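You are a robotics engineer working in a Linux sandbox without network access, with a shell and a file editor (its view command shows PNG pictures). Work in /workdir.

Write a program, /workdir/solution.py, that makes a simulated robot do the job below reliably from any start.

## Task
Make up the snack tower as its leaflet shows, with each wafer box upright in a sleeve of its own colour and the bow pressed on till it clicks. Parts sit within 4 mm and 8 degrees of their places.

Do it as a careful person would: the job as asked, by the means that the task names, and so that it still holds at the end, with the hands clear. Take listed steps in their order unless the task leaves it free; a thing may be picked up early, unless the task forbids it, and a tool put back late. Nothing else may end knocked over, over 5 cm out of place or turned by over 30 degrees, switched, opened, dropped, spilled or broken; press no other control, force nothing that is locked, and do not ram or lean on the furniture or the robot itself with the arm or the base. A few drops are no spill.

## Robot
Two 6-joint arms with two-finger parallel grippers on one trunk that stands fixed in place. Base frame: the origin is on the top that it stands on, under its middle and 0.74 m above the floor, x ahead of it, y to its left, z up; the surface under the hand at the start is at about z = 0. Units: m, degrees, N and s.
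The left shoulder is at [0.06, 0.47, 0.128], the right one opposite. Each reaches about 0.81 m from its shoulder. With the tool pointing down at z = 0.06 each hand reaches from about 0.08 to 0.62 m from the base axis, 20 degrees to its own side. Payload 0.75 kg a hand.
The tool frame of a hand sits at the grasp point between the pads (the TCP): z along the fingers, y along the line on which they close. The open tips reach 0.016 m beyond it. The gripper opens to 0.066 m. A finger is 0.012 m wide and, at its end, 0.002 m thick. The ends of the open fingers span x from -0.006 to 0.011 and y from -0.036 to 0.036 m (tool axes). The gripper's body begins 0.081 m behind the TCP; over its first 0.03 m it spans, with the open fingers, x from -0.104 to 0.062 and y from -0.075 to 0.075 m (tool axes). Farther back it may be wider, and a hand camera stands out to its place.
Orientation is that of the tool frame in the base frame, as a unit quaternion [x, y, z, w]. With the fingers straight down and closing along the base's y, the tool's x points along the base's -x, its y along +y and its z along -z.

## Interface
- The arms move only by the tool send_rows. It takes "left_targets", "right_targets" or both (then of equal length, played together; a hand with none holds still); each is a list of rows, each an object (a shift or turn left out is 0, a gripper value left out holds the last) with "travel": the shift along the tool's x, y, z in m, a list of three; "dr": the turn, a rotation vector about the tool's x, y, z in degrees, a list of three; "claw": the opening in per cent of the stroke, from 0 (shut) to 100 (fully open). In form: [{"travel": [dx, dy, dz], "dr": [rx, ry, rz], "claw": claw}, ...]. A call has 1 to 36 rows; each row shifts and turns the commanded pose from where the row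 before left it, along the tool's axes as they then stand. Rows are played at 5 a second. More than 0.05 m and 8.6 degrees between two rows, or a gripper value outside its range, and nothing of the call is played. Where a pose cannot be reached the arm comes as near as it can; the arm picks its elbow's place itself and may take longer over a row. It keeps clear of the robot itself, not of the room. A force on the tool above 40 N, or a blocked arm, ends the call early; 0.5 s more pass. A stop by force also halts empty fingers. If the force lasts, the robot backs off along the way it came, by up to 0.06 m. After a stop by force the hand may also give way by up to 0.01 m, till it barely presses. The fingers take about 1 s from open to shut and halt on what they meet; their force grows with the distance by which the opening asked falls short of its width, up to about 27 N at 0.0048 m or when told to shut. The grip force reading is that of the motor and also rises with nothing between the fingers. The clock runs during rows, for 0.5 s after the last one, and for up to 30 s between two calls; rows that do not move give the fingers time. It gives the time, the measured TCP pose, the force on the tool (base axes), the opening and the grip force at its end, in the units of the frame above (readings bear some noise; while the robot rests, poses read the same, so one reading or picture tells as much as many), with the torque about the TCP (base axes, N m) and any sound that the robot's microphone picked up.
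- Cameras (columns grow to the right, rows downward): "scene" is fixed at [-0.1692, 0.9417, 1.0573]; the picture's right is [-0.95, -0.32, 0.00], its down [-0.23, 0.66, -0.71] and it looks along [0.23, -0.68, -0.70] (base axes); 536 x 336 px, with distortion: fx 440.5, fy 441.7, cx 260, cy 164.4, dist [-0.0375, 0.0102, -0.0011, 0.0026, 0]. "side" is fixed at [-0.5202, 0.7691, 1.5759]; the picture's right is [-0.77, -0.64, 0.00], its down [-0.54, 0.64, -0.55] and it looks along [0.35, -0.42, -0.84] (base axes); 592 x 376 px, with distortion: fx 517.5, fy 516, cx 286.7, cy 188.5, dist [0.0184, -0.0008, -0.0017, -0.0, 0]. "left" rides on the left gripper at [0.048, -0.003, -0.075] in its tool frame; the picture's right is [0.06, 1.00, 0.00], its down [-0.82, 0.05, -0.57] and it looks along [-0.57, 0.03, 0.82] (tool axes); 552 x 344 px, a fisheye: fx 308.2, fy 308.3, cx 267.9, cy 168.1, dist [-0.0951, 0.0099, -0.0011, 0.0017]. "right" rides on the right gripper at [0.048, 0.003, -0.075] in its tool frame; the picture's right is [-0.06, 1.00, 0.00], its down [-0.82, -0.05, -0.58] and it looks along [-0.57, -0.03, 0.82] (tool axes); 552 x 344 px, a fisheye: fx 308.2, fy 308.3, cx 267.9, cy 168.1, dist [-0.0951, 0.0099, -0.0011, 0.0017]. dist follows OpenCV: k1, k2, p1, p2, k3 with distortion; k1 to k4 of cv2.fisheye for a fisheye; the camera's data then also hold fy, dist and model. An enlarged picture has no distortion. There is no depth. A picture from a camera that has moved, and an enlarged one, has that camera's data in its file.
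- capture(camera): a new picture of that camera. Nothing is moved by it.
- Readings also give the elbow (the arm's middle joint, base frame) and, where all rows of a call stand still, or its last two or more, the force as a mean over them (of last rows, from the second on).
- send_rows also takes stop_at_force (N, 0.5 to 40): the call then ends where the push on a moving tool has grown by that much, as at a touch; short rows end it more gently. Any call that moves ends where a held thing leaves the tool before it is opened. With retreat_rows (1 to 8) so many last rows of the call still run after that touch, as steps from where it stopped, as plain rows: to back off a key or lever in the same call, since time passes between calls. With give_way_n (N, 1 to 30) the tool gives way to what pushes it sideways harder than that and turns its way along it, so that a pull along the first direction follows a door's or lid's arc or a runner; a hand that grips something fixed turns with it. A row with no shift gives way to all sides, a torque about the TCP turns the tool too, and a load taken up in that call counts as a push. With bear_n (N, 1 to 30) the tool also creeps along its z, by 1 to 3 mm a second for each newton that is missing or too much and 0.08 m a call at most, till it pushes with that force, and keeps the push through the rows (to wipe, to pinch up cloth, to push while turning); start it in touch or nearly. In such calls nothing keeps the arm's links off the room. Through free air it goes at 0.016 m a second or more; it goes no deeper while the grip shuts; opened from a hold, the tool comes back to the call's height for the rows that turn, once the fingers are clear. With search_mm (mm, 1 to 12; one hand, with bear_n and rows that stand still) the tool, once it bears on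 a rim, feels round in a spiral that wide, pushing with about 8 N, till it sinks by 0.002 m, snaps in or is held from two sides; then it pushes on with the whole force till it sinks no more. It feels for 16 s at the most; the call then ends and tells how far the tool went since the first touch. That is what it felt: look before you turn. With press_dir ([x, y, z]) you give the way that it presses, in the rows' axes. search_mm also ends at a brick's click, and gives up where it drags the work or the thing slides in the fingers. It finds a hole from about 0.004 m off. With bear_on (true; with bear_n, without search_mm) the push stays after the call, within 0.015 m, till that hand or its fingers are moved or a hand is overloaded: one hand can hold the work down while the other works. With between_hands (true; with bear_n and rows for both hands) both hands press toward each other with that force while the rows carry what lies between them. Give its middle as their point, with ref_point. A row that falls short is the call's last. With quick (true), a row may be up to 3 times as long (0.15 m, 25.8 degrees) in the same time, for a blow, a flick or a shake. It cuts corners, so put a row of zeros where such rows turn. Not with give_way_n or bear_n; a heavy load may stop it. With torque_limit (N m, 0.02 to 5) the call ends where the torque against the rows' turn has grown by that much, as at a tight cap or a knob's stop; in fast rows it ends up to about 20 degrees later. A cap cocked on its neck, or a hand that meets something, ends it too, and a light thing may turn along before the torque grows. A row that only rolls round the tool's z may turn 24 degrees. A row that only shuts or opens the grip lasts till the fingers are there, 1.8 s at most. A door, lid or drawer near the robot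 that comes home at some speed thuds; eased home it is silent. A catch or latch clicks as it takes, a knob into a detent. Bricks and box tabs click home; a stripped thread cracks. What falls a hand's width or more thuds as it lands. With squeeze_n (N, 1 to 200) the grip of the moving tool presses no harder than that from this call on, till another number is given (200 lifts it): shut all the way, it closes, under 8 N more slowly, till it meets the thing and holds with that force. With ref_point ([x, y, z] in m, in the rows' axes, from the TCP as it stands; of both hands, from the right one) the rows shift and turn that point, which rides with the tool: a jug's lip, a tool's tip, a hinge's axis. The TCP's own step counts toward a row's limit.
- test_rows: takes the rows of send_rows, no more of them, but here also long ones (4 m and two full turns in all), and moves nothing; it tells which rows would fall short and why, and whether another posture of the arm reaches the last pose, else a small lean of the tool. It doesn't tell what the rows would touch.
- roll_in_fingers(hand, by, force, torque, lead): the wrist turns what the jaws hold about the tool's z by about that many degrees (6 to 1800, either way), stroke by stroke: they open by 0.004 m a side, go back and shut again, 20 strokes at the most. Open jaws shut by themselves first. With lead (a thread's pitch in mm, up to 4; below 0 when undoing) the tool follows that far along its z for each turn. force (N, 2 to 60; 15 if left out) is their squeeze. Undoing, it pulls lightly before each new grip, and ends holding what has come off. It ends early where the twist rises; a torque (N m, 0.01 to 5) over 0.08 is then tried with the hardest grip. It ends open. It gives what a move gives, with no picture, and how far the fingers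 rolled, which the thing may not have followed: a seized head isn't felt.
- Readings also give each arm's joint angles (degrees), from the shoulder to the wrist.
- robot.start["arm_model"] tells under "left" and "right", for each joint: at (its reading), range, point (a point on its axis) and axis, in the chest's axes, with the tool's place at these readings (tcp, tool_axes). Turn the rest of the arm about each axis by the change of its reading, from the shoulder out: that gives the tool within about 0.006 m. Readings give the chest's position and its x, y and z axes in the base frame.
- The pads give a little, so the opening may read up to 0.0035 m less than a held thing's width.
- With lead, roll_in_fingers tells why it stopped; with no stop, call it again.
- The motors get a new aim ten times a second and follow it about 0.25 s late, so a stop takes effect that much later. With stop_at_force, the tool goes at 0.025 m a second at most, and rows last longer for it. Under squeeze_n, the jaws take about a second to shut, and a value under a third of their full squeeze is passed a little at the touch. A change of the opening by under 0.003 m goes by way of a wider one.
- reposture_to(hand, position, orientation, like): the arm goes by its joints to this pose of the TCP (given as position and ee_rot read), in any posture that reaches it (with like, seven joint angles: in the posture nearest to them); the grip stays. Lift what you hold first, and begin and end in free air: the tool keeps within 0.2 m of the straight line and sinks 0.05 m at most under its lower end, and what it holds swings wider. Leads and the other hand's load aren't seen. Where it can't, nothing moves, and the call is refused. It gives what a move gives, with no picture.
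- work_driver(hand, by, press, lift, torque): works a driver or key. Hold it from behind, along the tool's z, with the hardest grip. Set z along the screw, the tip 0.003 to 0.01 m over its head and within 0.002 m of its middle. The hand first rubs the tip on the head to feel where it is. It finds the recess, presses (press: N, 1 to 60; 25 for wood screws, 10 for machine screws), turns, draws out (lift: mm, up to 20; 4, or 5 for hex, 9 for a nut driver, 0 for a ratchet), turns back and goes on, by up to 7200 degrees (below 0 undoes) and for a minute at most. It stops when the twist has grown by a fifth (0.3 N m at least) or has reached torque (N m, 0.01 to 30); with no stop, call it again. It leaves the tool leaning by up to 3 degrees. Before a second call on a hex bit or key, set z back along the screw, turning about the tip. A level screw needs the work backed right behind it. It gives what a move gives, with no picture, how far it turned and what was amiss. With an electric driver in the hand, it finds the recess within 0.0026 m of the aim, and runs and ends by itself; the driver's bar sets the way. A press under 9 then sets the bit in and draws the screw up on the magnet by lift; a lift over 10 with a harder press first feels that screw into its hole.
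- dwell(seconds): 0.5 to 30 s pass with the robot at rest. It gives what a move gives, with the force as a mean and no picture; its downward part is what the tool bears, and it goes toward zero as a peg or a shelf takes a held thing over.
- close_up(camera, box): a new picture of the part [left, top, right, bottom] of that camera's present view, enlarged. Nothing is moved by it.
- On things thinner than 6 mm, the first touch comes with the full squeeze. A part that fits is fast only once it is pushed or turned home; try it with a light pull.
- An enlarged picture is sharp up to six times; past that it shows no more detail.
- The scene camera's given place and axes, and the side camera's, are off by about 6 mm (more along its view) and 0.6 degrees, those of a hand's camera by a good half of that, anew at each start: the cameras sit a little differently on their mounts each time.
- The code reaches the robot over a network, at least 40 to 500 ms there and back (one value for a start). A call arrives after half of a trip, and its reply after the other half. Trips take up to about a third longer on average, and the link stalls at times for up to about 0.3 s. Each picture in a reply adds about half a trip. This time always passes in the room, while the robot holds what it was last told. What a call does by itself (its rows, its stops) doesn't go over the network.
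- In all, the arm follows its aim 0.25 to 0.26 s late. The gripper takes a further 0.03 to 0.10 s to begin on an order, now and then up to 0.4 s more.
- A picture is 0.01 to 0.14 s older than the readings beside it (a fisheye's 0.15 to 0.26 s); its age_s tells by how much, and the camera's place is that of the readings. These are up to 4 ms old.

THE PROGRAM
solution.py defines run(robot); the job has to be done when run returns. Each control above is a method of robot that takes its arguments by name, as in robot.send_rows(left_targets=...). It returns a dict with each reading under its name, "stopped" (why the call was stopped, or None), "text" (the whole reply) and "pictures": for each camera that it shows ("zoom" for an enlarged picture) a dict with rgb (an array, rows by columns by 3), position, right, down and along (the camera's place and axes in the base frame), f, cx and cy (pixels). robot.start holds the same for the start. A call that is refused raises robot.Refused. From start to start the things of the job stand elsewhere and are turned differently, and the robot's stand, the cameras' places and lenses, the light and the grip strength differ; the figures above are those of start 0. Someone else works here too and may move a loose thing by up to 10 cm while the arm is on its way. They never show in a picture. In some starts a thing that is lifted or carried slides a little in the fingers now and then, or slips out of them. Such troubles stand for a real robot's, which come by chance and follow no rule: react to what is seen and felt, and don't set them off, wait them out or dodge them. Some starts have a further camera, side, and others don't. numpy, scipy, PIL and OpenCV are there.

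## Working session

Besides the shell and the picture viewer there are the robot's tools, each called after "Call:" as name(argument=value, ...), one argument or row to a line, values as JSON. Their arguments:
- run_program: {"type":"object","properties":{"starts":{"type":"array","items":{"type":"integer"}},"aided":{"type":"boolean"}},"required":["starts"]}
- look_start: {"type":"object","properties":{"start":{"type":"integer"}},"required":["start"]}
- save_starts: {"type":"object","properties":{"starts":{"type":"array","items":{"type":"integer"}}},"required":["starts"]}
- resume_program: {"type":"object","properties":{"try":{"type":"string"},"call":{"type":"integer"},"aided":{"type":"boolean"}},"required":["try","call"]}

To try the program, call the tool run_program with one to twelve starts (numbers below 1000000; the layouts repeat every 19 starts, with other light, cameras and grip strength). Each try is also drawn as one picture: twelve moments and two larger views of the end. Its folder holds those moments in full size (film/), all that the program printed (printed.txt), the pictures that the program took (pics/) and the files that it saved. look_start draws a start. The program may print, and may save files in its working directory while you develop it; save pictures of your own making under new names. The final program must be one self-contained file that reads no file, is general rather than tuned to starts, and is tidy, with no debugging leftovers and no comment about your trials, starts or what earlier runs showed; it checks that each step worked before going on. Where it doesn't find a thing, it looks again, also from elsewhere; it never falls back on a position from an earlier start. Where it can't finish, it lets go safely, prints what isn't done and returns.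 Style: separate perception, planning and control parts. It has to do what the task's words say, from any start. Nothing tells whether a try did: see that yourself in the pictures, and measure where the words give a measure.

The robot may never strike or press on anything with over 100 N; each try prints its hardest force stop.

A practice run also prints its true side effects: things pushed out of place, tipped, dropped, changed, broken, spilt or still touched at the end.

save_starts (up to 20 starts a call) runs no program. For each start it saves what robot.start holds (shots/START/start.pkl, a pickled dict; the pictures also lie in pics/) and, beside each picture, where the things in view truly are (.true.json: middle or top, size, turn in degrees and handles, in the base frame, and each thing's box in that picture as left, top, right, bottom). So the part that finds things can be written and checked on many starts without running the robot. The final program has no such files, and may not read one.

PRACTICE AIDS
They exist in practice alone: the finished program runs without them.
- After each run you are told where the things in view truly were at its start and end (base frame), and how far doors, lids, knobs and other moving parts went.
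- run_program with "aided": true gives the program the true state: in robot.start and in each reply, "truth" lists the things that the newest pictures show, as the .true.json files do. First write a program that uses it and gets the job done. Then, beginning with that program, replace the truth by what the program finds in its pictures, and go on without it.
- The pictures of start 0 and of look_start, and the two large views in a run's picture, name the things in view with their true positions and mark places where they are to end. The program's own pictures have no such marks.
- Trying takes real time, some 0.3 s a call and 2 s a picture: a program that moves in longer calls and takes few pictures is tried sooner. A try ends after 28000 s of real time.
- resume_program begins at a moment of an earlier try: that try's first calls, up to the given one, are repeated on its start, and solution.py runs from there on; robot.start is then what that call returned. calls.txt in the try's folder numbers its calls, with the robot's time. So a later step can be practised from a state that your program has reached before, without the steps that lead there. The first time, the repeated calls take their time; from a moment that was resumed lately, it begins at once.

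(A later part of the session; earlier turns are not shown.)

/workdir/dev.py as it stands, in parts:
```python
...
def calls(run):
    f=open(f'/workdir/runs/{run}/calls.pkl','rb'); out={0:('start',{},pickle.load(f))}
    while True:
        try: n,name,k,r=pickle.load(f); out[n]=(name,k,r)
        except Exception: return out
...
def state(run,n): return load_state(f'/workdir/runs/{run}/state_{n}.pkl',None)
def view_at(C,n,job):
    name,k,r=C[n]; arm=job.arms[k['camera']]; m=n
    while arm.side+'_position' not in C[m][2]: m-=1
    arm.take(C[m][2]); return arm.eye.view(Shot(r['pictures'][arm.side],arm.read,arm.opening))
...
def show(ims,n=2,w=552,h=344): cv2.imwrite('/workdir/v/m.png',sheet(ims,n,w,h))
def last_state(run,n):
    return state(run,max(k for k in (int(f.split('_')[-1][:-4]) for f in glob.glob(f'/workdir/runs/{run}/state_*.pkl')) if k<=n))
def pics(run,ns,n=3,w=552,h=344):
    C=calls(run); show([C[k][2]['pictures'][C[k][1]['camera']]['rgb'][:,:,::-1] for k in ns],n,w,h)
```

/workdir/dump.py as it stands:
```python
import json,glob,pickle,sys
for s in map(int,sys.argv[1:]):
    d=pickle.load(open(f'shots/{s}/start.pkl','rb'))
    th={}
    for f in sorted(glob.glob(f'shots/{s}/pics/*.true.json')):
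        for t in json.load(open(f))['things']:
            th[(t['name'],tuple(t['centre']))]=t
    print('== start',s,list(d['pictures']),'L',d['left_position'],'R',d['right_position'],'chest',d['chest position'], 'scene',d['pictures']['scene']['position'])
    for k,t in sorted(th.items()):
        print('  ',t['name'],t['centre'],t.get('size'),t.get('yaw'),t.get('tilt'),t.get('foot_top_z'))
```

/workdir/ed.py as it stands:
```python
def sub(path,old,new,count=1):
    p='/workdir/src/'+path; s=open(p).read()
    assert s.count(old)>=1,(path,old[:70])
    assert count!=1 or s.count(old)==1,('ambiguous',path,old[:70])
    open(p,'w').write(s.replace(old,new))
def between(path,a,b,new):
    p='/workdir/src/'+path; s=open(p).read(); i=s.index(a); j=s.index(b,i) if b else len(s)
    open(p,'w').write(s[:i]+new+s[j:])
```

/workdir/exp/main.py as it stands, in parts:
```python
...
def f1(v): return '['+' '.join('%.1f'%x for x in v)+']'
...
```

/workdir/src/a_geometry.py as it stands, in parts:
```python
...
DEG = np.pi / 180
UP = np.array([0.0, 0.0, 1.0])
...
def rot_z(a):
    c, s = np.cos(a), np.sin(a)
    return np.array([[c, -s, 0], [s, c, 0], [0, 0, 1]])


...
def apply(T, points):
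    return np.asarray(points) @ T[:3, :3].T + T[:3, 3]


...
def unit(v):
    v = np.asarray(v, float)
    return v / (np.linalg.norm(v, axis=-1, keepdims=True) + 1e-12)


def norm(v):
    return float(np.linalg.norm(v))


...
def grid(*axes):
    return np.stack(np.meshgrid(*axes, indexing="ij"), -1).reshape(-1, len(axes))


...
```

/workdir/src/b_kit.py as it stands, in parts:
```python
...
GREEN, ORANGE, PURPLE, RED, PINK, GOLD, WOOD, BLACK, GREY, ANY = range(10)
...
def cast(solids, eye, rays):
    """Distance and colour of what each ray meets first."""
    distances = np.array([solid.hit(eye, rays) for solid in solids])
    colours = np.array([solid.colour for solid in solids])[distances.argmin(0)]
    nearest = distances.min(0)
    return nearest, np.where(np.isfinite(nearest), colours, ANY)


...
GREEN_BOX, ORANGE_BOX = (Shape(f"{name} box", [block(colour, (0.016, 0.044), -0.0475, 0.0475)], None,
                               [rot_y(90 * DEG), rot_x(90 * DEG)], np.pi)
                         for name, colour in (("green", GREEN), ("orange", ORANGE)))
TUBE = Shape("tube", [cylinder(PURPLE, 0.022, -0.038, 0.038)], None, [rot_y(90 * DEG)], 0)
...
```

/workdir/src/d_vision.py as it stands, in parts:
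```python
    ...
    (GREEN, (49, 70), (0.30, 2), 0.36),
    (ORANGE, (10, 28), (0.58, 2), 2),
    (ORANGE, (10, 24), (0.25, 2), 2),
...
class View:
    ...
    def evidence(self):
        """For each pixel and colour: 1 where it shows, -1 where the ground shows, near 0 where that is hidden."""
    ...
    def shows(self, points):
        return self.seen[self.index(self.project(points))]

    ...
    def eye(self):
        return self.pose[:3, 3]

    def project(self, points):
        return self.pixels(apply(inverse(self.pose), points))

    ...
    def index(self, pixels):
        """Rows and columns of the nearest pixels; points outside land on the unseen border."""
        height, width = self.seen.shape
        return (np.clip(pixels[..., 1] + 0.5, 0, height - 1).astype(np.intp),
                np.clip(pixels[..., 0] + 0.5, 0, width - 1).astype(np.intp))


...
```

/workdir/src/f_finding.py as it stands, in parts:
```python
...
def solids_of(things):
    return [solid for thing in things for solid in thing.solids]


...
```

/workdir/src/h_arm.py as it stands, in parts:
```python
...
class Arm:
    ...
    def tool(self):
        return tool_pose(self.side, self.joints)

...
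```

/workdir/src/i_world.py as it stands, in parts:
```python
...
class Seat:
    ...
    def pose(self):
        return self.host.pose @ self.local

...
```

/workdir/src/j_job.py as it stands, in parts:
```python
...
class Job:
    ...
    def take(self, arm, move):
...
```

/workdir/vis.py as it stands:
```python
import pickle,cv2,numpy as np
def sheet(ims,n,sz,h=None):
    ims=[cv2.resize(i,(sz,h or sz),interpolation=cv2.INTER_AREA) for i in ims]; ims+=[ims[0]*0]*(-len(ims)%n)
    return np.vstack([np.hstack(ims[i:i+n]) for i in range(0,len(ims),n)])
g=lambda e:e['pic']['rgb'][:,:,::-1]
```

```bash
cd /workdir; export OMP_NUM_THREADS=1 OPENBLAS_NUM_THREADS=1; cat data.py; python3 dump.py 1; ls runs/020_start39 | head -40; cat > /tmp/a.py <<'E'
exec(open('/workdir/dev.py').read())
C=calls('020_start39'); job=state('020_start39',107)
vs=[(n,view_at(C,n,job)) for n in range(1,108) if n in C and C[n][0]=='capture']
P=np.array([[.538,.292,.008],[.422,.356,.015]])
out=[]
for n,v in vs:
    if v.shows(P).any(): print(n,v.shows(P),v.project(P),np.linalg.norm(P-v.eye,axis=1)); out.append(v.picture['rgb'][:,:,::-1])
show(out[:6],2,828,516)
E
python3 /tmp/a.py
```

```text
import pickle,glob,json,os
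SURVEYS=[19,20,21,22,23,24,25,26,28,29,30,31,34,36]
def survey(s):
    for r in('011','010'):
        f=f'/workdir/runs/{r}_start{s}/log.pkl'
        if os.path.exists(f): return pickle.load(open(f,'rb'))
def truth(s):
    th={}
    for f in sorted(glob.glob(f'/workdir/shots/{s%19}/pics/*.true.json')):
        for t in json.load(open(f))['things']: th[(t['name'],tuple(t['centre']))]=t
    return list(th.values())
== start 1 ['scene', 'right', 'left', 'side'] L [0.2821, 0.2149, 0.3075] R [0.2879, -0.0376, 0.2479] chest [-0.0001, 0.0, 0.128] scene [ 0.1716 -1.1432  1.4704]
   ribbon bow [0.373, 0.15, 0.033] [0.042, 0.042, 0.047] -154.0 0 [0.009, 0.056]
   sweet tube [0.069, -0.165, 0.038] [0.022, 0.022, 0.076] -60.0 0 [0.0, 0.076]
   sweet tube [0.114, -0.317, 0.038] [0.022, 0.022, 0.076] 38.0 0 [0.0, 0.076]
   sweet tube [0.278, 0.104, 0.047] [0.022, 0.022, 0.076] -162.0 0 [0.009, 0.085]
   sweet tube [0.425, -0.069, 0.047] [0.022, 0.022, 0.076] -120.0 0 [0.009, 0.085]
   tower base [0.274, -0.035, 0.073] [0.196, 0.196, 0.127] -90.0 0 [0.009, 0.136]
   tower kit board [0.309, -0.035, 0.011] [0.64, 0.3, 0.021] -90.0 0 [0.0, 0.021]
   tower leaflet [0.579, -0.004, 0.133] [0.42, 0.193, 0.265] -90.0 0 [0.0, 0.265]
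   upper tier [0.392, -0.343, 0.046] [0.156, 0.156, 0.073] 92.0 0 [0.009, 0.082]
   wafer box [0.071, 0.105, 0.008] [0.044, 0.016, 0.095] 107.0 90 [0.0, 0.016]
   wafer box [0.075, 0.255, 0.008] [0.044, 0.016, 0.095] -89.0 90 [0.0, 0.016]
   wafer box [0.087, 0.205, 0.022] [0.044, 0.016, 0.095] 7.0 90 [0.0, 0.044]
   wafer box [0.421, -0.019, 0.057] [0.044, 0.016, 0.095] -100.0 0 [0.009, 0.104]
   wafer box [0.422, 0.356, 0.01] [0.044, 0.016, 0.095] 165.0 90 [0.001, 0.018]
   wafer box [0.538, 0.293, 0.008] [0.044, 0.016, 0.095] -83.0 90 [0.0, 0.016]
   yellow duster [0.364, 0.435, 0.013] None None None None
calls.pkl
calls.txt
film
film.png
log.txt
pics
printed.txt
solution.py
state_107.pkl
state_143.pkl
state_170.pkl
state_222.pkl
state_257.pkl
state_287.pkl
state_375.pkl
state_403.pkl
state_455.pkl
state_533.pkl
state_609.pkl
state_685.pkl
state_761.pkl
8 [ True False] [[487.15  41.35]
 [447.83 -33.56]] [0.49 0.43]
16 [False  True] [[474.82 183.09]
 [520.11 135.91]] [0.58 0.54]
20 [ True False] [[124.5  334.6 ]
 [197.87 379.96]] [0.5  0.48]
23 [False  True] [[ 63.47 -43.65]
 [ 49.94  25.14]] [0.56 0.51]
26 [ True  True] [[230.04 229.19]
 [321.2  234.38]] [0.45 0.45]
28 [ True  True] [[194.85 318.54]
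 [251.71 304.93]] [0.62 0.55]
32 [ True  True] [[483.9  105.18]
 [448.05  59.76]] [0.56 0.46]
34 [ True  True] [[323.07 149.62]
 [232.94 100.46]] [0.4  0.37]
37 [ True  True] [[296.26  53.5 ]
 [296.29 156.41]] [0.4  0.38]
40 [ True  True] [[187.39 306.96]
 [244.75 319.64]] [0.71 0.71]
42 [ True False] [[ 67.99  93.64]
 [ 81.37 164.91]] [0.57 0.57]
46 [ True  True] [[237.37 240.88]
 [304.49 242.99]] [0.61 0.61]
50 [False  True] [[461.13 164.45]
 [478.48  94.78]] [0.57 0.57]
64 [False  True] [[129.55 297.34]
 [171.37 314.08]] [0.91 0.92]
71 [ True  True] [[162.56 194.28]
 [189.21 136.67]] [0.52 0.43]
75 [ True  True] [[284.26 322.62]
 [356.   321.58]] [0.58 0.55]
77 [ True False] [[359.58 319.62]
 [416.93 285.69]] [0.58 0.52]
79 [False  True] [[ 83.11 -39.18]
 [111.3   12.8 ]] [0.47 0.38]
85 [ True  True] [[193.25  76.63]
 [301.73  98.02]] [0.38 0.35]
97 [False  True] [[ -6.04 116.18]
 [  7.02 172.89]] [0.73 0.73]
106 [ True False] [[525.56   8.32]
 [506.23 -41.65]] [0.79 0.81]
```

```bash
cd /workdir; export OMP_NUM_THREADS=1 OPENBLAS_NUM_THREADS=1; cat > /tmp/a.py <<'E'
exec(open('/workdir/dev.py').read())
C=calls('020_start39'); job=state('020_start39',107)
out=[]
for n in (26,34,37,85):
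    v=view_at(C,n,job); im=np.ascontiguousarray(v.picture['rgb'][:,:,::-1]); out.append(im)
    ev=np.float32(v.evidence[...,ORANGE]); out.append(cv2.cvtColor(np.uint8((ev+1)*127),cv2.COLOR_GRAY2BGR))
print(job.arms['left'].eye.gains)
show(out,2,690,430)
E
python3 /tmp/a.py
```

```text
[0.97 0.99 1.04]
```

View /workdir/v/m.png

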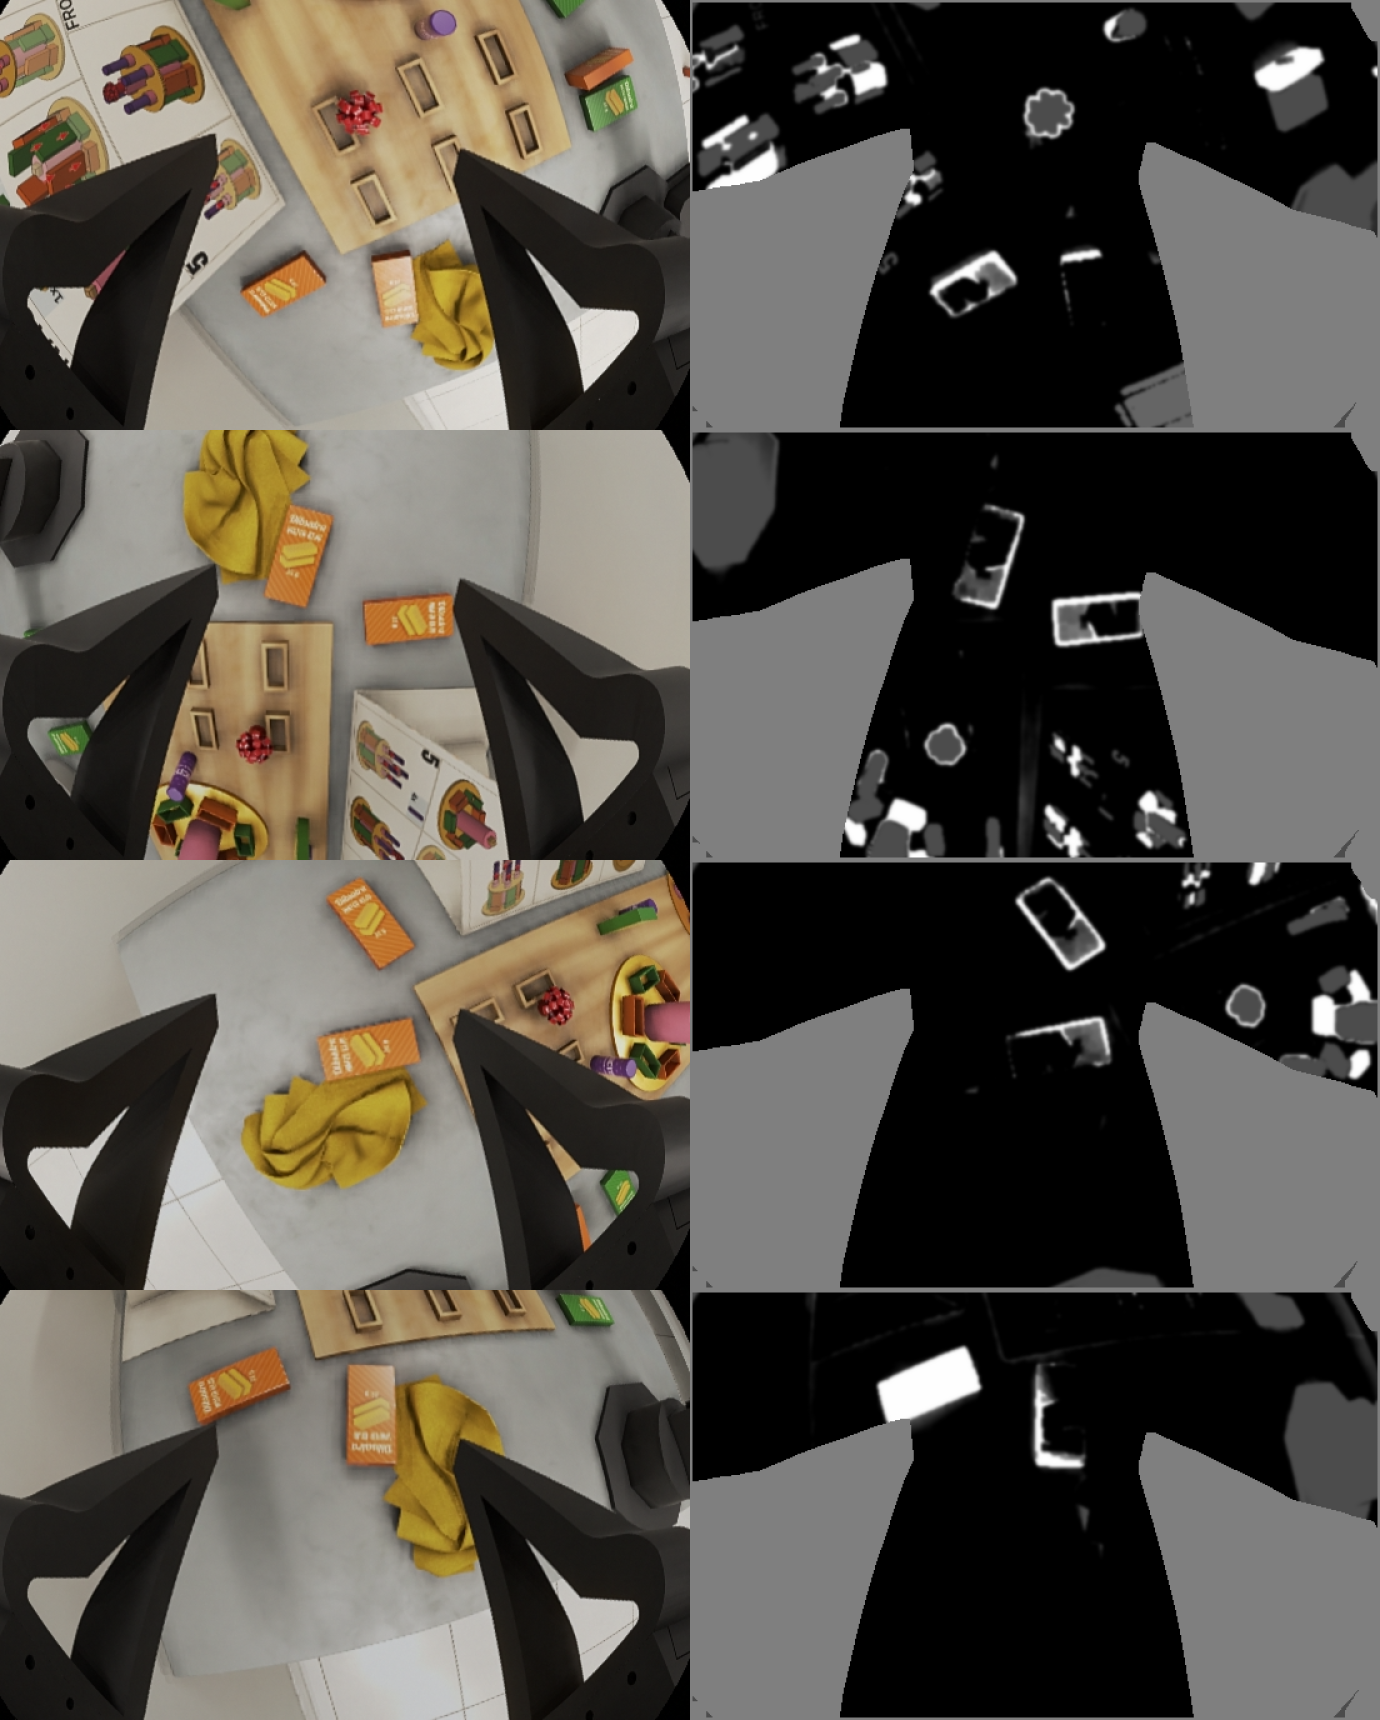

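```bash
cd /workdir; export OMP_NUM_THREADS=1 OPENBLAS_NUM_THREADS=1; cat > /tmp/a.py <<'E'
exec(open('/workdir/dev.py').read())
C=calls('020_start39'); job=state('020_start39',107); W=job.world
def hsv(v,P):
    rgb=cv2.GaussianBlur(np.clip(v.picture['rgb']*job.arms['left'].eye.gains/255,0,1).astype(np.float32),(0,0),.6); h=cv2.cvtColor(rgb,cv2.COLOR_RGB2HSV)
    k=v.shows(P); 
    if k.sum()<5: return '-'
    x=h[v.index(v.project(P[k]))]; return ' '.join('%s[%s]'%(n,' '.join(f%a for a in np.percentile(x[:,i],[10,50,90]))) for i,(n,f) in enumerate((('h','%.0f'),('s','%.2f'),('v','%.2f'))))
A=apply(pose([.538,.293,.016],rot_z(-83*DEG)),grid(np.linspace(-.018,.018,9),np.linspace(-.042,.042,20),[0]))
B=apply(pose([.422,.356,.018],rot_z(165*DEG)),grid(np.linspace(-.018,.018,9),np.linspace(-.042,.042,20),[0]))
Wd=apply(W.board.pose,grid(np.linspace(-.14,.14,20),np.linspace(.13,.31,20),[.009]))
D=apply(pose([.364,.435,.02]),grid(np.linspace(-.03,.03,9),np.linspace(-.03,.03,9),[0]))
for n in (26,32,34,37,46,71,85):
    v=view_at(C,n,job); print(n); [print('   ',k,hsv(v,P)) for k,P in (('A',A),('B',B),('wood',Wd),('dust',D))]
E
python3 /tmp/a.py; cat t_find.py
```

```text
26
    A h[24 29 45] s[0.18 0.64 0.73] v[0.62 0.75 0.78]
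    B h[27 33 42] s[0.17 0.27 0.68] v[0.65 0.81 0.84]
    wood h[30 37 43] s[0.28 0.35 0.43] v[0.47 0.71 0.75]
    dust h[41 43 47] s[0.72 0.74 0.79] v[0.45 0.62 0.71]
32
    A h[27 33 45] s[0.52 0.73 0.80] v[0.70 0.73 0.77]
    B h[25 31 45] s[0.49 0.73 0.83] v[0.48 0.72 0.76]
    wood h[31 37 42] s[0.36 0.43 0.49] v[0.41 0.64 0.68]
    dust h[42 44 46] s[0.73 0.74 0.79] v[0.51 0.60 0.65]
34
    A h[27 31 45] s[0.49 0.70 0.77] v[0.68 0.72 0.76]
    B h[29 32 44] s[0.44 0.69 0.77] v[0.56 0.72 0.76]
    wood h[29 34 39] s[0.36 0.41 0.53] v[0.34 0.61 0.67]
    dust h[42 43 47] s[0.72 0.74 0.81] v[0.42 0.59 0.66]
37
    A h[25 30 45] s[0.51 0.69 0.76] v[0.66 0.72 0.76]
    B h[29 32 46] s[0.44 0.66 0.75] v[0.60 0.73 0.76]
    wood h[27 32 39] s[0.37 0.41 0.56] v[0.34 0.62 0.68]
    dust h[41 43 47] s[0.73 0.75 0.80] v[0.44 0.59 0.66]
46
    A h[26 30 40] s[0.44 0.62 0.70] v[0.85 0.92 0.94]
    B h[29 34 41] s[0.44 0.59 0.66] v[0.82 0.93 0.96]
    wood h[24 33 41] s[0.32 0.39 0.52] v[0.33 0.81 0.88]
    dust h[40 42 45] s[0.72 0.75 0.79] v[0.56 0.76 0.85]
71
    A h[25 30 41] s[0.58 0.73 0.81] v[0.67 0.71 0.74]
    B h[26 30 43] s[0.53 0.73 0.82] v[0.68 0.72 0.77]
    wood h[29 31 33] s[0.41 0.45 0.60] v[0.33 0.56 0.63]
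    dust h[42 42 43] s[0.73 0.75 0.80] v[0.42 0.54 0.62]
85
    A h[24 27 41] s[0.54 0.72 0.79] v[0.61 0.65 0.69]
    B h[29 31 46] s[0.28 0.49 0.72] v[0.56 0.70 0.73]
    wood h[30 35 39] s[0.36 0.39 0.50] v[0.34 0.61 0.64]
    dust h[42 45 46] s[0.73 0.74 0.81] v[0.38 0.62 0.64]
from dev import *
import dev
out={}
for s in map(int,sys.argv[1:]) if len(sys.argv)>1 else SURVEYS:
    V,B=survey_views(s); tr=truth(s); off=B[:2,3]-[t for t in tr if t['name']=='tower base'][0]['centre'][:2]
    t0=time.time(); base=Thing(BASE,B); T={t['name']:t for t in tr}
    [v.evidence for v in V]; t1=time.time()
    for v in V: v.explain(base.solids)
    lf=find_leaflet(V); bd=find_board(V,base); t2=time.time()
    known=[base,Thing(LEAFLET,lf.pose)]; [T.setdefault(n,dict(centre=[0,0,0],yaw=0)) for n in('tower leaflet','tower kit board')]
    for sh,n in((TIER,1),(GREEN_BOX,3),(ORANGE_BOX,3),(TUBE,4),(BOW,1)): known+=find_parts(sh,n,V,known)
    e=lambda p,n:((p[:2]-off-T[n]['centre'][:2])*1e3).round()
    print(s,'t %.1f %.1f %.1f'%(t1-t0,t2-t1,time.time()-t2),'leaf',e(apply(lf.pose,[.0965,0,0]),'tower leaflet'),round(heading(lf.pose[:,0])/DEG-90-T['tower leaflet']['yaw'],1),'%.2f %.2f'%(lf.quality,match(LEAFLET,lf.pose,V)),'board',e(bd.pose[:,3],'tower kit board'),round(heading(bd.pose[:,0])/DEG,1),'%.2f'%bd.quality,'n',len(known)-2)
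    o=[]
    for name,p,q,m,g_,n in dev.LOG:
        k=[k for k in known if np.allclose(k.pose[:3,3],p)]; mid=k[0].middle if k else p
        t=min(tr,key=lambda t:norm(mid-np.r_[off,0]-t['centre'])); d=norm(mid-np.r_[off,0]-t['centre'])*1e3
        tilt=np.arccos(abs(k[0].pose[2,2]))/DEG if k else 0; bad=d>8 or abs(tilt-min(t.get('tilt',0),180-t.get('tilt',0)))>10
        if not k or bad or m<.65 or q<.42: o.append('%s%s%d:q%.2f/m%.2f/%d%s'%('' if k else '-',name[:2],d,q,m,n,'!'+str((p*1e3).round())+str(round(tilt)) if bad and k else ''))
    print('   ',' '.join(o),[(t['name'],t['centre']) for t in tr if t['name'] in('wafer box','sweet tube','ribbon bow','upper tier') and min(norm(k.middle-np.r_[off,0]-t['centre']) for k in known)>.02]); out[s]=[(k.shape.name,k.pose) for k in known]+[('board',bd.pose)]
if len(sys.argv)==1: pickle.dump(out,open('found.pkl','wb'))
```

```bash
cd /workdir; export OMP_NUM_THREADS=1 OPENBLAS_NUM_THREADS=1; cat > /tmp/a.py <<'E'
exec(open('/workdir/dev.py').read())
import os
def hsv(v,g):
    rgb=cv2.GaussianBlur(np.clip(v.picture['rgb']*g/255,0,1).astype(np.float32),(0,0),.6); return cv2.cvtColor(rgb,cv2.COLOR_RGB2HSV)
S={}
for run in sorted(os.listdir('runs')):
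    if run<'016' or not glob.glob(f'runs/{run}/state_*'): continue
    n0=min(int(f.split('_')[-1][:-4]) for f in glob.glob(f'runs/{run}/state_*.pkl'))
    C=calls(run)
    if 1 not in C: continue
    try: job=state(run,n0)
    except Exception as e: print(run,e); continue
    W=job.world; things=W.things
    for n in range(1,min(n0,75)):
        if C[n][0]!='capture': continue
        v=view_at(C,n,job); H=hsv(v,job.arms[C[n][1]['camera']].eye.gains)
        sol=solids_of(things)
        items=[(t.shape.name,apply(t.pose,t.shape.points*.85),t.shape.normals@t.pose[:3,:3].T) for t in W.loose if t.shape in(ORANGE_BOX,GREEN_BOX,TUBE)]
        items=[(t.shape.name,apply(t.pose,t.shape.points),t.shape.normals@t.pose[:3,:3].T) for t in W.loose if t.shape in(ORANGE_BOX,GREEN_BOX,TUBE)]
        P=apply(W.board.pose,grid(np.linspace(-.14,.14,20),np.linspace(-.31,.31,40),[.009])); items.append(('wood',P,np.tile(UP,(len(P),1))))
        P=apply(W.base.pose,grid(np.linspace(-.09,.09,20),np.linspace(-.09,.09,20),[.008])); P=P[np.linalg.norm(P-W.base.pose[:3,3],axis=1)<.092]; items.append(('gold',P,np.tile(UP,(len(P),1))))
        for name,P,N in items:
            r=unit(P-v.eye); d=np.linalg.norm(P-v.eye,axis=1); k=v.shows(P)&(cast(sol,v.eye,r)[0]>d-.002)&((unit(N)*r).sum(1)<-.4)&(d<.5)
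            S.setdefault((run,name),[]).append(H[v.index(v.project(P[k]))])
pickle.dump({k:np.concatenate(x) for k,x in S.items()},open('/tmp/hsv.pkl','wb'))
E
time python3 /tmp/a.py; cat > /tmp/b.py <<'E'
import pickle,numpy as np
S=pickle.load(open('/tmp/hsv.pkl','rb'))
for name in('orange box','wood','gold'):
    X=np.concatenate([x[np.random.randint(0,len(x),3000)] for (r,n),x in S.items() if n==name and len(x)])
    for lo,hi in((0,.45),(.45,1.1)):
        Y=X[(X[:,2]>=lo)&(X[:,2]<hi)]
        H,_,_=np.histogram2d(Y[:,1],Y[:,0],[np.arange(.1,1.01,.1),np.arange(12,52.1,2)])
        print(name,lo,hi,'hue 12..52 step 2; per 1000'); 
        for s,row in zip(np.arange(.1,1,.1),H): print('  %.1f'%s,' '.join('%3d'%round(1000*a/len(X)) for a in row))
E
python3 /tmp/b.py
```

```text
orange box 0 0.45 hue 12..52 step 2; per 1000
  0.1   0   0   0   0   0   0   0   0   0   0   0   0   0   0   0   0   0   0   0   0
  0.2   0   0   0   0   0   0   0   0   0   0   0   0   0   0   0   0   0   0   0   0
  0.3   0   0   0   1   0   0   0   0   0   0   0   0   0   0   0   0   0   0   0   0
  0.4   0   0   0   1   1   0   0   1   0   0   0   0   0   0   0   0   0   0   0   0
  0.5   0   0   0   2   3   1   1   1   0   0   0   0   0   0   0   0   0   0   0   0
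  0.6   0   0   0   3   5   6   3   1   0   0   1   0   0   0   0   0   0   0   0   0
  0.7   0   0   0   2  16  20  16   3   1   2   2   1   0   0   0   0   0   0   0   0
  0.8   0   0   0   0  14  58  67   7   3   2   3   2   0   0   0   0   0   0   0   0
  0.9   0   0   0   0   0  11  27   5   1   0   0   0   0   0   0   0   0   0   0   0
orange box 0.45 1.1 hue 12..52 step 2; per 1000
  0.1   1   0   0   1   1   0   1   0   0   0   0   0   0   0   0   0   0   0   0   0
  0.2   0   0   0   2   2   3   0   3   0   0   0   0   0   0   0   0   0   0   0   0
  0.3   0   0   0   4   5   2   2   2   1   0   0   0   0   0   0   0   0   0   0   0
  0.4   0   0   2   9   8   6   5   4   3   0   0   0   0   0   0   0   0   0   0   0
  0.5   0   0   3  16   8  14  13   8   3   1   0   0   0   0   0   0   0   0   0   0
  0.6   0   0   5  28  20  24  30   7   1   1   3   2   0   0   1   0   1   0   0   0
  0.7   0   0   0  12  72  44  40   6   6   9  17   9   1   0   0   0   0   0   0   0
  0.8   0   0   0   0  32  87  47   9   7   5   9   6   0   0   0   0   0   0   0   0
  0.9   0   0   0   0   0  10  11   2   1   0   0   0   0   0   0   0   0   0   0   0
wood 0 0.45 hue 12..52 step 2; per 1000
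  0.1   0   0   0   0   0   0   0   0   0   0   0   0   0   0   0   0   0   0   0   0
  0.2   0   0   0   0   0   0   0   1   1   0   0   0   0   0   0   0   0   0   0   0
  0.3   0   0   0   0   0   0   0   4  11   5   1   0   0   0   0   0   0   0   0   0
  0.4   0   0   0   0   0   0   0   2  24  23   4   0   0   0   0   0   0   0   0   0
  0.5   0   0   0   0   0   0   0   1   3   8   2   0   0   0   0   0   0   0   0   0
  0.6   0   0   0   0   0   0   0   0   0   1   1   0   0   0   0   0   0   0   0   0
  0.7   0   0   0   0   0   0   0   0   0   0   0   0   0   0   0   0   0   0   0   0
  0.8   0   0   0   0   0   0   0   0   0   0   0   0   0   0   0   0   0   0   0   0
  0.9   0   0   0   0   0   0   0   0   0   0   0   0   0   0   0   0   0   0   0   0
wood 0.45 1.1 hue 12..52 step 2; per 1000
  0.1   0   0   0   0   0   0   0   0   0   0   0   0   0   0   0   0   0   0   0   0
  0.2   0   0   0   0   0   0   0   1   1   0   0   0   1   2   2   2   0   0   0   0
  0.3   0   0   0   0   0   0   0   6  38  46  40  32  20  15   7   3   0   0   0   0
  0.4   0   0   0   0   0   0   1   4 133 288 119  50  24   8   2   0   0   0   0   0
  0.5   0   0   0   0   0   0   0   1   4  25   9   3   1   1   0   1   0   0   0   0
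  0.6   0   0   0   0   0   0   0   0   0   0   1   1   0   0   0   0   0   0   0   0
  0.7   0   0   0   0   0   0   0   0   0   0   0   0   0   0   0   0   0   0   0   0
  0.8   0   0   0   0   0   0   0   0   0   0   0   0   0   0   0   0   0   0   0   0
  0.9   0   0   0   0   0   0   0   0   0   0   0   0   0   0   0   0   0   0   0   0
gold 0 0.45 hue 12..52 step 2; per 1000
  0.1   0   0   0   0   0   0   0   0   0   0   0   0   0   0   0   0   0   0   0   0
  0.2   0   0   0   0   0   0   0   0   0   0   0   0   0   0   0   0   0   0   0   0
  0.3   0   0   0   0   0   0   0   0   0   0   0   0   0   0   0   0   0   0   0   0
  0.4   0   0   0   0   0   0   0   0   0   0   0   0   0   0   0   0   0   0   0   0
  0.5   0   0   0   1   0   0   0   0   0   0   0   0   0   0   0   0   0   0   0   0
  0.6   0   0   0   0   0   1   0   1   1   1   2   2   1   6   7   4   3   2   2   1
  0.7   0   0   0   0   0   0   1   1   2   3   7  21  34  16   5   3   2   1   1   0
  0.8   0   0   0   0   0   1   1   2   2   3   3   3   4   3   1   1   1   0   1   0
  0.9   0   0   0   0   1   1   1   2   1   1   0   0   0   1   0   0   0   0   0   0
gold 0.45 1.1 hue 12..52 step 2; per 1000
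  0.1   0   0   0   0   0   0   0   0   0   0   0   0   0   0   0   1   1   1   2   2
  0.2   0   0   0   0   0   0   0   0   0   0   0   0   0   0   0   1   1   1   6   6
  0.3   0   0   0   0   0   0   0   0   0   0   0   0   0   0   1   1   1   3  10  13
  0.4   0   0   0   0   0   0   1   0   0   0   0   0   0   0   1   0   1   7  18  14
  0.5   0   0   0   0   0   1   1   1   1   0   0   1   1   1   1   2   3   7  36  29
  0.6   0   0   0   0   0   0   0   1   1   2   4   8  18  26  24  34  34  34  31   5
  0.7   0   0   0   0   1   2   2   2   2   4   5  43 104  48  16   5   0   0   0   0
  0.8   0   0   0   0   0   0   1   0   0   0   0   0   0   0   0   0   0   0   0   0
  0.9   0   0   0   0   0   0   0   0   0   0   0   0   0   0   0   0   0   0   0   0
real	1m34.846s
user	1m20.327s
sys	0m2.555s
```

```bash
cd /workdir; export OMP_NUM_THREADS=1 OPENBLAS_NUM_THREADS=1; cat > /tmp/b.py <<'E'
import pickle,numpy as np
S=pickle.load(open('/tmp/hsv.pkl','rb'))
for name in('green box','tube','orange box'):
  print(name)
  for (r,n),x in S.items():
    if n==name and len(x): print('  ',r,len(x),'h',np.percentile(x[:,0],[10,25,50,75,90]).round(),'s',np.percentile(x[:,1],[10,25,50,75,90]).round(2),'v',np.percentile(x[:,2],[10,50,90]).round(2))
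E
python3 /tmp/b.py
```

```text
green box
   016_start42 662 h [ 54.  76.  84.  94. 103.] s [0.39 0.49 0.61 0.67 0.69] v [0.2  0.27 0.43]
   016_start43 613 h [ 58.  78.  92. 107. 114.] s [0.14 0.34 0.47 0.6  0.65] v [0.2  0.37 0.72]
   016_start44 538 h [ 50.  79.  94. 102. 105.] s [0.36 0.47 0.54 0.61 0.67] v [0.24 0.39 0.6 ]
   016_start50 516 h [ 63.  80.  95. 103. 106.] s [0.25 0.38 0.49 0.59 0.64] v [0.24 0.35 0.65]
   016_start56 930 h [ 48.  79.  93. 101. 103.] s [0.33 0.43 0.51 0.6  0.64] v [0.24 0.34 0.6 ]
   020_start39 1006 h [ 54.  80.  99. 103. 106.] s [0.13 0.33 0.48 0.57 0.63] v [0.24 0.52 0.76]
   020_start40 695 h [ 53.  76.  84. 100. 104.] s [0.35 0.43 0.58 0.64 0.68] v [0.23 0.33 0.59]
   020_start49 454 h [ 58.  95. 102. 105. 106.] s [0.28 0.39 0.5  0.56 0.59] v [0.15 0.38 0.61]
   020_start52 915 h [ 59.  80.  90. 103. 107.] s [0.32 0.41 0.55 0.64 0.68] v [0.19 0.28 0.47]
   020_start54 872 h [ 51.  79.  91. 103. 105.] s [0.25 0.41 0.54 0.62 0.66] v [0.23 0.38 0.69]
   020_start55 909 h [ 55.  79.  91. 105. 107.] s [0.29 0.4  0.53 0.63 0.68] v [0.2  0.3  0.58]
tube
   016_start42 942 h [268. 269. 273. 284. 314.] s [0.17 0.29 0.41 0.48 0.52] v [0.19 0.29 0.5 ]
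   016_start43 898 h [262. 266. 270. 283. 299.] s [0.23 0.31 0.42 0.49 0.52] v [0.2  0.29 0.5 ]
   016_start44 1363 h [269. 273. 286. 303. 317.] s [0.21 0.3  0.39 0.47 0.51] v [0.23 0.34 0.55]
   016_start50 1146 h [267. 270. 276. 294. 314.] s [0.2  0.29 0.41 0.48 0.51] v [0.23 0.33 0.52]
   016_start56 860 h [268. 269. 280. 303. 328.] s [0.26 0.34 0.41 0.48 0.52] v [0.23 0.34 0.56]
   020_start39 1524 h [268. 270. 282. 309. 329.] s [0.23 0.32 0.4  0.48 0.53] v [0.2  0.33 0.62]
   020_start40 1159 h [267. 269. 273. 282. 294.] s [0.22 0.31 0.44 0.5  0.52] v [0.25 0.36 0.53]
   020_start49 834 h [268. 269. 272. 279. 287.] s [0.24 0.33 0.44 0.5  0.54] v [0.18 0.27 0.45]
   020_start52 1125 h [267. 269. 272. 281. 299.] s [0.23 0.32 0.43 0.51 0.54] v [0.19 0.29 0.45]
   020_start54 852 h [268. 269. 271. 274. 279.] s [0.2  0.3  0.4  0.49 0.53] v [0.21 0.37 0.61]
   020_start55 1492 h [267. 269. 275. 290. 305.] s [0.22 0.3  0.41 0.48 0.52] v [0.21 0.34 0.58]
orange box
   016_start42 671 h [19. 21. 23. 24. 26.] s [0.54 0.71 0.81 0.87 0.89] v [0.36 0.46 0.79]
   016_start43 916 h [20. 21. 24. 25. 30.] s [0.54 0.7  0.8  0.87 0.89] v [0.35 0.47 0.78]
   016_start44 921 h [21. 22. 23. 24. 27.] s [0.5  0.64 0.74 0.82 0.89] v [0.39 0.58 0.82]
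   016_start50 786 h [20. 21. 24. 25. 28.] s [0.63 0.73 0.8  0.86 0.89] v [0.42 0.56 0.79]
   016_start56 723 h [21. 22. 24. 25. 29.] s [0.5  0.68 0.76 0.82 0.87] v [0.4  0.57 0.83]
   020_start39 260 h [21. 23. 24. 27. 29.] s [0.47 0.56 0.64 0.72 0.78] v [0.35 0.64 0.8 ]
   020_start40 689 h [21. 22. 24. 25. 29.] s [0.46 0.66 0.76 0.84 0.88] v [0.37 0.64 0.92]
   020_start49 713 h [20. 21. 22. 24. 26.] s [0.58 0.7  0.79 0.87 0.91] v [0.32 0.46 0.69]
   020_start52 673 h [20. 21. 24. 25. 28.] s [0.65 0.76 0.84 0.89 0.91] v [0.3  0.45 0.67]
   020_start54 1104 h [20. 22. 24. 25. 30.] s [0.66 0.76 0.82 0.88 0.9 ] v [0.34 0.49 0.74]
   020_start55 682 h [20. 21. 23. 25. 30.] s [0.43 0.66 0.78 0.85 0.88] v [0.37 0.55 0.88]
```

```bash
cd /workdir; grep -E "PRINT|STOP|SOUND|take_stock|next_move|REFUSED|END|Traceback" runs/020_start52/log.txt | cut -c1-300 | tail -42
```

```text
#68 t161 c38 take_stock base [223.2 13.2 8.5] -90.1; gr[395.7 56.1 56.5] gr[45.6 153.2 47.5] gr[148.1 141.8 56.5] or[303.5 269.0 56.5] or[385.3 331.4 56.5] or[396.8 182.0 56.5] tu[127.4 -351.7 9.8]L tu[151.1 -376.2 38.0] tu[17.8 -197.9 38.0] tu[193.2 -236.2 47.0] up[311.9 -211.6 45.5] bo[44.8 256.8 
#68 t161 c39 next_move ==== left gr[45.6 153.2 47.5] w44 lean0 cost0.8 -> [287.4 13.2 64.2] seat
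#96 t229 c42 next_move ==== left gr[148.1 141.8 56.5] w44 lean0 cost0.8 -> [189.7 69.1 65.4] seat
#127 t272 c45 next_move ==== left gr[395.7 56.1 56.5] w44 lean0 cost0.8 -> [190.9 -41.3 65.1] seat
#157 t313 c47 next_move ==== left or[303.5 269.0 56.5] w16 lean4 cost0.9 -> [158.2 13.6 65.0] seat
#187 t356 c51 next_move ==== left or[385.3 331.4 56.5] w16 lean4 cost0.9 -> [256.0 71.0 65.4] seat
#214 t395 c54 next_move ==== left or[396.8 182.0 56.5] w16 lean4 cost1.1 -> [254.4 -42.0 65.7] seat
#245 t439 c58 next_move ==== right up[311.9 -211.6 45.5] w28 lean-9 cost0.6 -> [221.9 13.9 120.6] seat
#249 t454 c59 next_move ==== right up[294.7 -235.3 45.6] w28 lean-9 cost0.6 -> [221.9 13.9 120.6] seat
#285 t536 c71 next_move ==== left bo[44.8 256.8 23.0] w40 lean8 cost0.5 -> [222.7 10.0 183.5] seat
#313 t591 c77 SOUND heard: snap
#316 t601 c80 next_move ==== right tu[17.8 -197.9 38.0] w22 lean0 cost0.6 -> [253.1 -22.3 162.9] seat
#351 t655 c86 next_move ==== right tu[193.2 -236.2 47.0] w22 lean9 cost0.6 -> [188.1 -19.7 163.8] seat
#378 t698 c91 next_move ==== right tu[151.1 -376.2 38.0] w22 lean9 cost2.3 -> [189.5 47.2 163.5] seat
#412 t757 c102 next_move ==== right tu[127.3 -351.8 11.0]L w22 lean120 cost3.5 -> [226.6 -386.2 10.9] ground
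#425 t788 c104 STOP send_rows stopped in row 6 (right hand): the force on the tool passed its limit at 48 N (the readings are from after the stop); the commanded pose is now the measured one
#425 t788 c104 PRINT Trying again: the right arm stopped: stopped in row 6 (right hand): the force on the tool passed its limit at 48 N (the readings are from after the stop); the commanded pose is now the measured one. 
#429 t801 c106 STOP send_rows stopped in row 30 (right hand): the force on the tool passed its limit at 52 N (the readings are from after the stop); the commanded pose is now the measured one
#429 t801 c106 PRINT Trying again: the right arm stopped: stopped in row 30 (right hand): the force on the tool passed its limit at 52 N (the readings are from after the stop); the commanded pose is now the measured one. 
#433 t808 c108 STOP send_rows stopped in row 3 (right hand): the force on the tool passed its limit at 50 N (the readings are from after the stop); the commanded pose is now the measured one
#433 t808 c108 PRINT Trying again: the right arm stopped: stopped in row 3 (right hand): the force on the tool passed its limit at 50 N (the readings are from after the stop); the commanded pose is now the measured one. 
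#437 t816 c109 STOP send_rows stopped in row 3 (right hand): the force on the tool passed its limit at 49 N (the readings are from after the stop); the commanded pose is now the measured one
#437 t816 c109 PRINT Trying again: the right arm stopped: stopped in row 3 (right hand): the force on the tool passed its limit at 49 N (the readings are from after the stop); the commanded pose is now the measured one. 
#441 t823 c111 STOP send_rows stopped in row 3 (right hand): the force on the tool passed its limit at 49 N (the readings are from after the stop); the commanded pose is now the measured one
#441 t823 c111 PRINT Trying again: the right arm stopped: stopped in row 3 (right hand): the force on the tool passed its limit at 49 N (the readings are from after the stop); the commanded pose is now the measured one. 
#445 t831 c113 STOP send_rows stopped in row 3 (right hand): the force on the tool passed its limit at 48 N (the readings are from after the stop); the commanded pose is now the measured one
#451 t842 c113 END 111111111110
```

```bash
cd /workdir; export OMP_NUM_THREADS=1 OPENBLAS_NUM_THREADS=1; python3 - <<'E'
from ed import *
sub('d_vision.py',"(ORANGE, (10, 28), (0.58, 2), 2),","(ORANGE, (10, 33.5), (0.58, 2), 2),")
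E
awk -F'[# ]' '$2>=378' runs/020_start52/log.txt | cut -c1-200 | head -40; cat > /tmp/a.py <<'E'
exec(open('/workdir/dev.py').read())
C=calls('020_start52'); job=state('020_start52',405) if 0 else last_state('020_start52',412); arm=job.arms['right']
for n in range(412,440):
    name,k,r=C[n]
    if 'right_position' in r:
        arm.take(r); print(n,name,len(k.get('right_targets',[])),f1(arm.tool[:3,3]*1e3),f1(arm.joints/DEG),'F',r['right_ft_force'],'w %.1f'%(arm.opening*1e3),(r['stopped'] or '')[:20], 'body' in r['text'])
    else: print(n,name)
pics('020_start52',[n for n in range(405,440) if C[n][0]=='capture'][-4:],2)
E
python3 /tmp/a.py
```

```text
#378 t698 c90 sight_host q0.65 n110 [-0.2 -0.0 -0.5 0.2 0.3 -0.1]
#378 t698 c90 check_seated q0.62 n43 miss [-0.5 -0.7 -1.8] 
#378 t698 c91 next_move ==== right tu[151.1 -376.2 38.0] w22 lean9 cost2.3 -> [189.5 47.2 163.5] seat
#381 t706 c91 confirm tu[151.1 -376.2 38.0] True q0.59 n49 [0.3 0.8 -1.6 0.2 -0.1 -0.2]
#385 t712 c91 lower left -0.1 drift [0.1 -0.6] F[-1.2 0.4 4.2]
#386 t714 c91 set_fingers 0.0 -> 20.9 F10.1
#388 t716 c92 find_held q0.61 n30 [0.5 -0.2 -1.5 -0.5 -0.7 -0.1] from [0.1 0.0 -0.9 0.0 -0.3 0.0]
#390 t722 c92 sight_host q0.68 n148 [-1.8 -0.1 -0.3 0.3 -0.1 0.0]
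#390 t722 c93 find_held q0.47 n24 [-1.3 -0.2 0.4 -0.5 -0.1 -0.1] from [0.5 -0.2 -1.5 -0.5 -0.7 -0.1]
#392 t725 c93 sight_host q0.63 n55 [0.8 0.1 0.9 0.0 -0.0 -0.1]
#392 t725 c94 find_held q0.51 n29 [-1.3 -0.3 0.6 -0.5 0.6 -0.1] from [-1.3 -0.2 0.4 -0.5 -0.1 -0.1]
#403 t739 c94 lower left -2.9 drift [1.1 0.8] F[5.4 14.8 4.4]
#404 t739 c94 find_held q0.55 n21 [-2.4 -0.3 2.0 -0.6 1.6 -0.1] from [-1.3 -0.3 0.6 -0.5 0.6 -0.1]
#407 t743 c95 sight_host q0.69 n85 [0.2 0.3 -0.3 0.1 -0.1 -1.3]
#407 t743 c95 check_seated q0.72 n43 miss [0.6 -0.0 -1.6] 
#412 t757 c99 confirm tu[127.4 -351.7 9.8]L True q0.57 n96 [-0.1 -0.2 1.2 -0.2 -0.0 -0.6]
#412 t757 c99 print_balance -0.49
#412 t757 c102 next_move ==== right tu[127.3 -351.8 11.0]L w22 lean120 cost3.5 -> [226.6 -386.2 10.9] ground
#415 t767 c102 confirm tu[127.3 -351.8 11.0]L True q0.71 n46 [1.0 -0.3 -1.9 -2.1 -0.0 0.3]
#419 t772 c102 lower left 0.6 drift [-0.8 -0.8] F[1.5 2.3 3.6]
#420 t774 c102 set_fingers 0.0 -> 21.2 F10.0
#422 t776 c103 find_held q0.46 n40 [-0.9 0.5 1.8 0.2 -16.2 -0.3] from [-1.5 0.0 -1.3 0.0 -0.5 0.0]
#424 t785 c104 find_held q0.65 n36 [4.4 0.1 -1.3 0.3 -30.6 -0.3] from [-0.9 0.5 1.8 0.2 -16.2 -0.3]
#425 t788 c104 STOP send_rows stopped in row 6 (right hand): the force on the tool passed its limit at 48 N (the readings are from after the stop); the commanded pose is now the measured one
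#425 t788 c104 PRINT Trying again: the right arm stopped: stopped in row 6 (right hand): the force on the tool passed its limit at 48 N (the readings are from after the stop); the commanded pose is no
#429 t801 c106 STOP send_rows stopped in row 30 (right hand): the force on the tool passed its limit at 52 N (the readings are from after the stop); the commanded pose is now the measured one
#429 t801 c106 PRINT Trying again: the right arm stopped: stopped in row 30 (right hand): the force on the tool passed its limit at 52 N (the readings are from after the stop); the commanded pose is n
#433 t808 c108 STOP send_rows stopped in row 3 (right hand): the force on the tool passed its limit at 50 N (the readings are from after the stop); the commanded pose is now the measured one
#433 t808 c108 PRINT Trying again: the right arm stopped: stopped in row 3 (right hand): the force on the tool passed its limit at 50 N (the readings are from after the stop); the commanded pose is no
#437 t816 c109 STOP send_rows stopped in row 3 (right hand): the force on the tool passed its limit at 49 N (the readings are from after the stop); the commanded pose is now the measured one
#437 t816 c109 PRINT Trying again: the right arm stopped: stopped in row 3 (right hand): the force on the tool passed its limit at 49 N (the readings are from after the stop); the commanded pose is no
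#441 t823 c111 STOP send_rows stopped in row 3 (right hand): the force on the tool passed its limit at 49 N (the readings are from after the stop); the commanded pose is now the measured one
#441 t823 c111 PRINT Trying again: the right arm stopped: stopped in row 3 (right hand): the force on the tool passed its limit at 49 N (the readings are from after the stop); the commanded pose is no
#445 t831 c113 STOP send_rows stopped in row 3 (right hand): the force on the tool passed its limit at 48 N (the readings are from after the stop); the commanded pose is now the measured one
#448 t834 c113 lower left 38.9 drift [-0.3 -0.1] F[2.5 -10.3 26.9]
#451 t842 c113 END 111111111110
412 capture
413 send_rows 13 [127.1 -331.0 68.9] [74.3 -8.0 137.7 -7.9 79.6 -12.2] F [0.4, 0.4, 3.8] w 65.7  False
414 send_rows 2 [127.6 -331.7 67.7] [74.2 -7.5 137.7 -8.0 79.6 -12.1] F [0.1, 0.0, 2.4] w 37.6  False
415 capture
416 send_rows 3 [129.3 -330.8 44.4] [74.5 -2.2 138.5 -8.8 75.3 -11.3] F [1.1, 0.8, 4.2] w 37.6  False
417 send_rows 2 [128.9 -331.4 35.6] [74.6 -0.8 139.2 -8.9 73.2 -11.0] F [0.7, 0.5, 3.4] w 37.6  False
418 send_rows 2 [128.8 -331.0 25.8] [74.7 1.1 139.6 -9.0 71.0 -10.2] F [0.3, 0.9, 2.7] w 37.6  False
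419 send_rows 2 [128.5 -331.7 17.3] [74.6 2.6 140.2 -9.0 68.9 -9.9] F [1.5, 2.3, 3.6] w 37.6  False
420 send_rows 2 [128.3 -332.4 16.4] [74.6 2.9 140.3 -9.0 68.9 -10.2] F [0.5, -0.2, 3.6] w 21.2  False
421 send_rows 6 [128.9 -332.1 46.3] [74.6 -2.9 138.8 -8.9 75.5 -11.2] F [-0.5, 0.8, -7.6] w 21.2  False
422 capture
423 send_rows 33 [236.4 -406.0 45.2] [-14.8 2.3 141.2 33.8 74.2 28.3] F [2.2, -0.4, 3.3] w 21.2  False
424 capture
425 send_rows 6 [239.8 -405.9 37.7] [-19.4 12.9 138.7 37.6 79.7 20.3] F [1.5, 0.9, 5.0] w 21.2 stopped in row 6 (ri False
426 reposture_to 0 [239.2 -406.2 37.8] [-19.3 12.8 138.6 37.4 79.8 20.3] F [2.9, -0.5, -3.0] w 21.2  False
427 send_rows 0 [239.2 -406.2 37.9] [-19.3 12.8 138.6 37.4 79.8 20.6] F [1.0, -0.3, -3.7] w 21.2  False
428 send_rows 7 [239.2 -405.4 81.8] [-19.1 3.2 137.8 36.8 86.8 26.5] F [-1.0, 0.5, -4.9] w 21.2  False
429 send_rows 30 [128.7 -329.5 58.7] [78.5 18.2 126.3 -11.4 97.6 -6.7] F [1.1, -1.6, 2.9] w 21.2 stopped in row 30 (r False
430 reposture_to 0 [128.6 -329.4 58.8] [78.5 18.2 126.3 -11.4 97.6 -6.6] F [-0.5, -1.3, 0.8] w 21.2  False
431 send_rows 0 [128.6 -329.4 58.9] [78.5 18.2 126.3 -11.4 97.7 -6.6] F [-0.5, -1.3, -0.5] w 21.2  False
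432 send_rows 8 [127.3 -329.8 98.8] [78.6 10.9 125.5 -11.4 104.3 -8.1] F [-0.1, -1.1, -5.5] w 21.2  False
433 send_rows 3 [129.7 -327.7 55.5] [77.9 18.1 126.2 -11.1 96.5 -7.2] F [2.1, -1.7, 4.3] w 21.2 stopped in row 3 (ri False
434 reposture_to 0 [129.6 -327.7 55.5] [77.9 18.1 126.2 -11.1 96.5 -7.2] F [-0.2, 0.1, 1.1] w 21.2  False
435 send_rows 0 [129.4 -327.7 55.5] [77.9 18.1 126.2 -11.1 96.5 -7.2] F [0.6, 0.3, 0.0] w 21.2  False
436 send_rows 8 [127.4 -327.2 97.1] [78.3 10.6 125.3 -11.0 103.4 -8.3] F [0.1, -1.1, -3.8] w 21.2  False
437 send_rows 3 [127.4 -326.3 54.8] [78.1 18.1 126.1 -10.6 96.3 -6.8] F [1.1, -2.5, 3.5] w 21.2 stopped in row 3 (ri False
438 reposture_to 0 [127.4 -326.3 54.8] [78.1 18.1 126.1 -10.6 96.3 -6.8] F [0.3, -2.8, 1.4] w 21.2  False
439 send_rows 0 [127.3 -326.3 54.8] [78.1 18.1 126.1 -10.5 96.3 -6.8] F [-0.1, -1.5, 1.3] w 21.2  False
```

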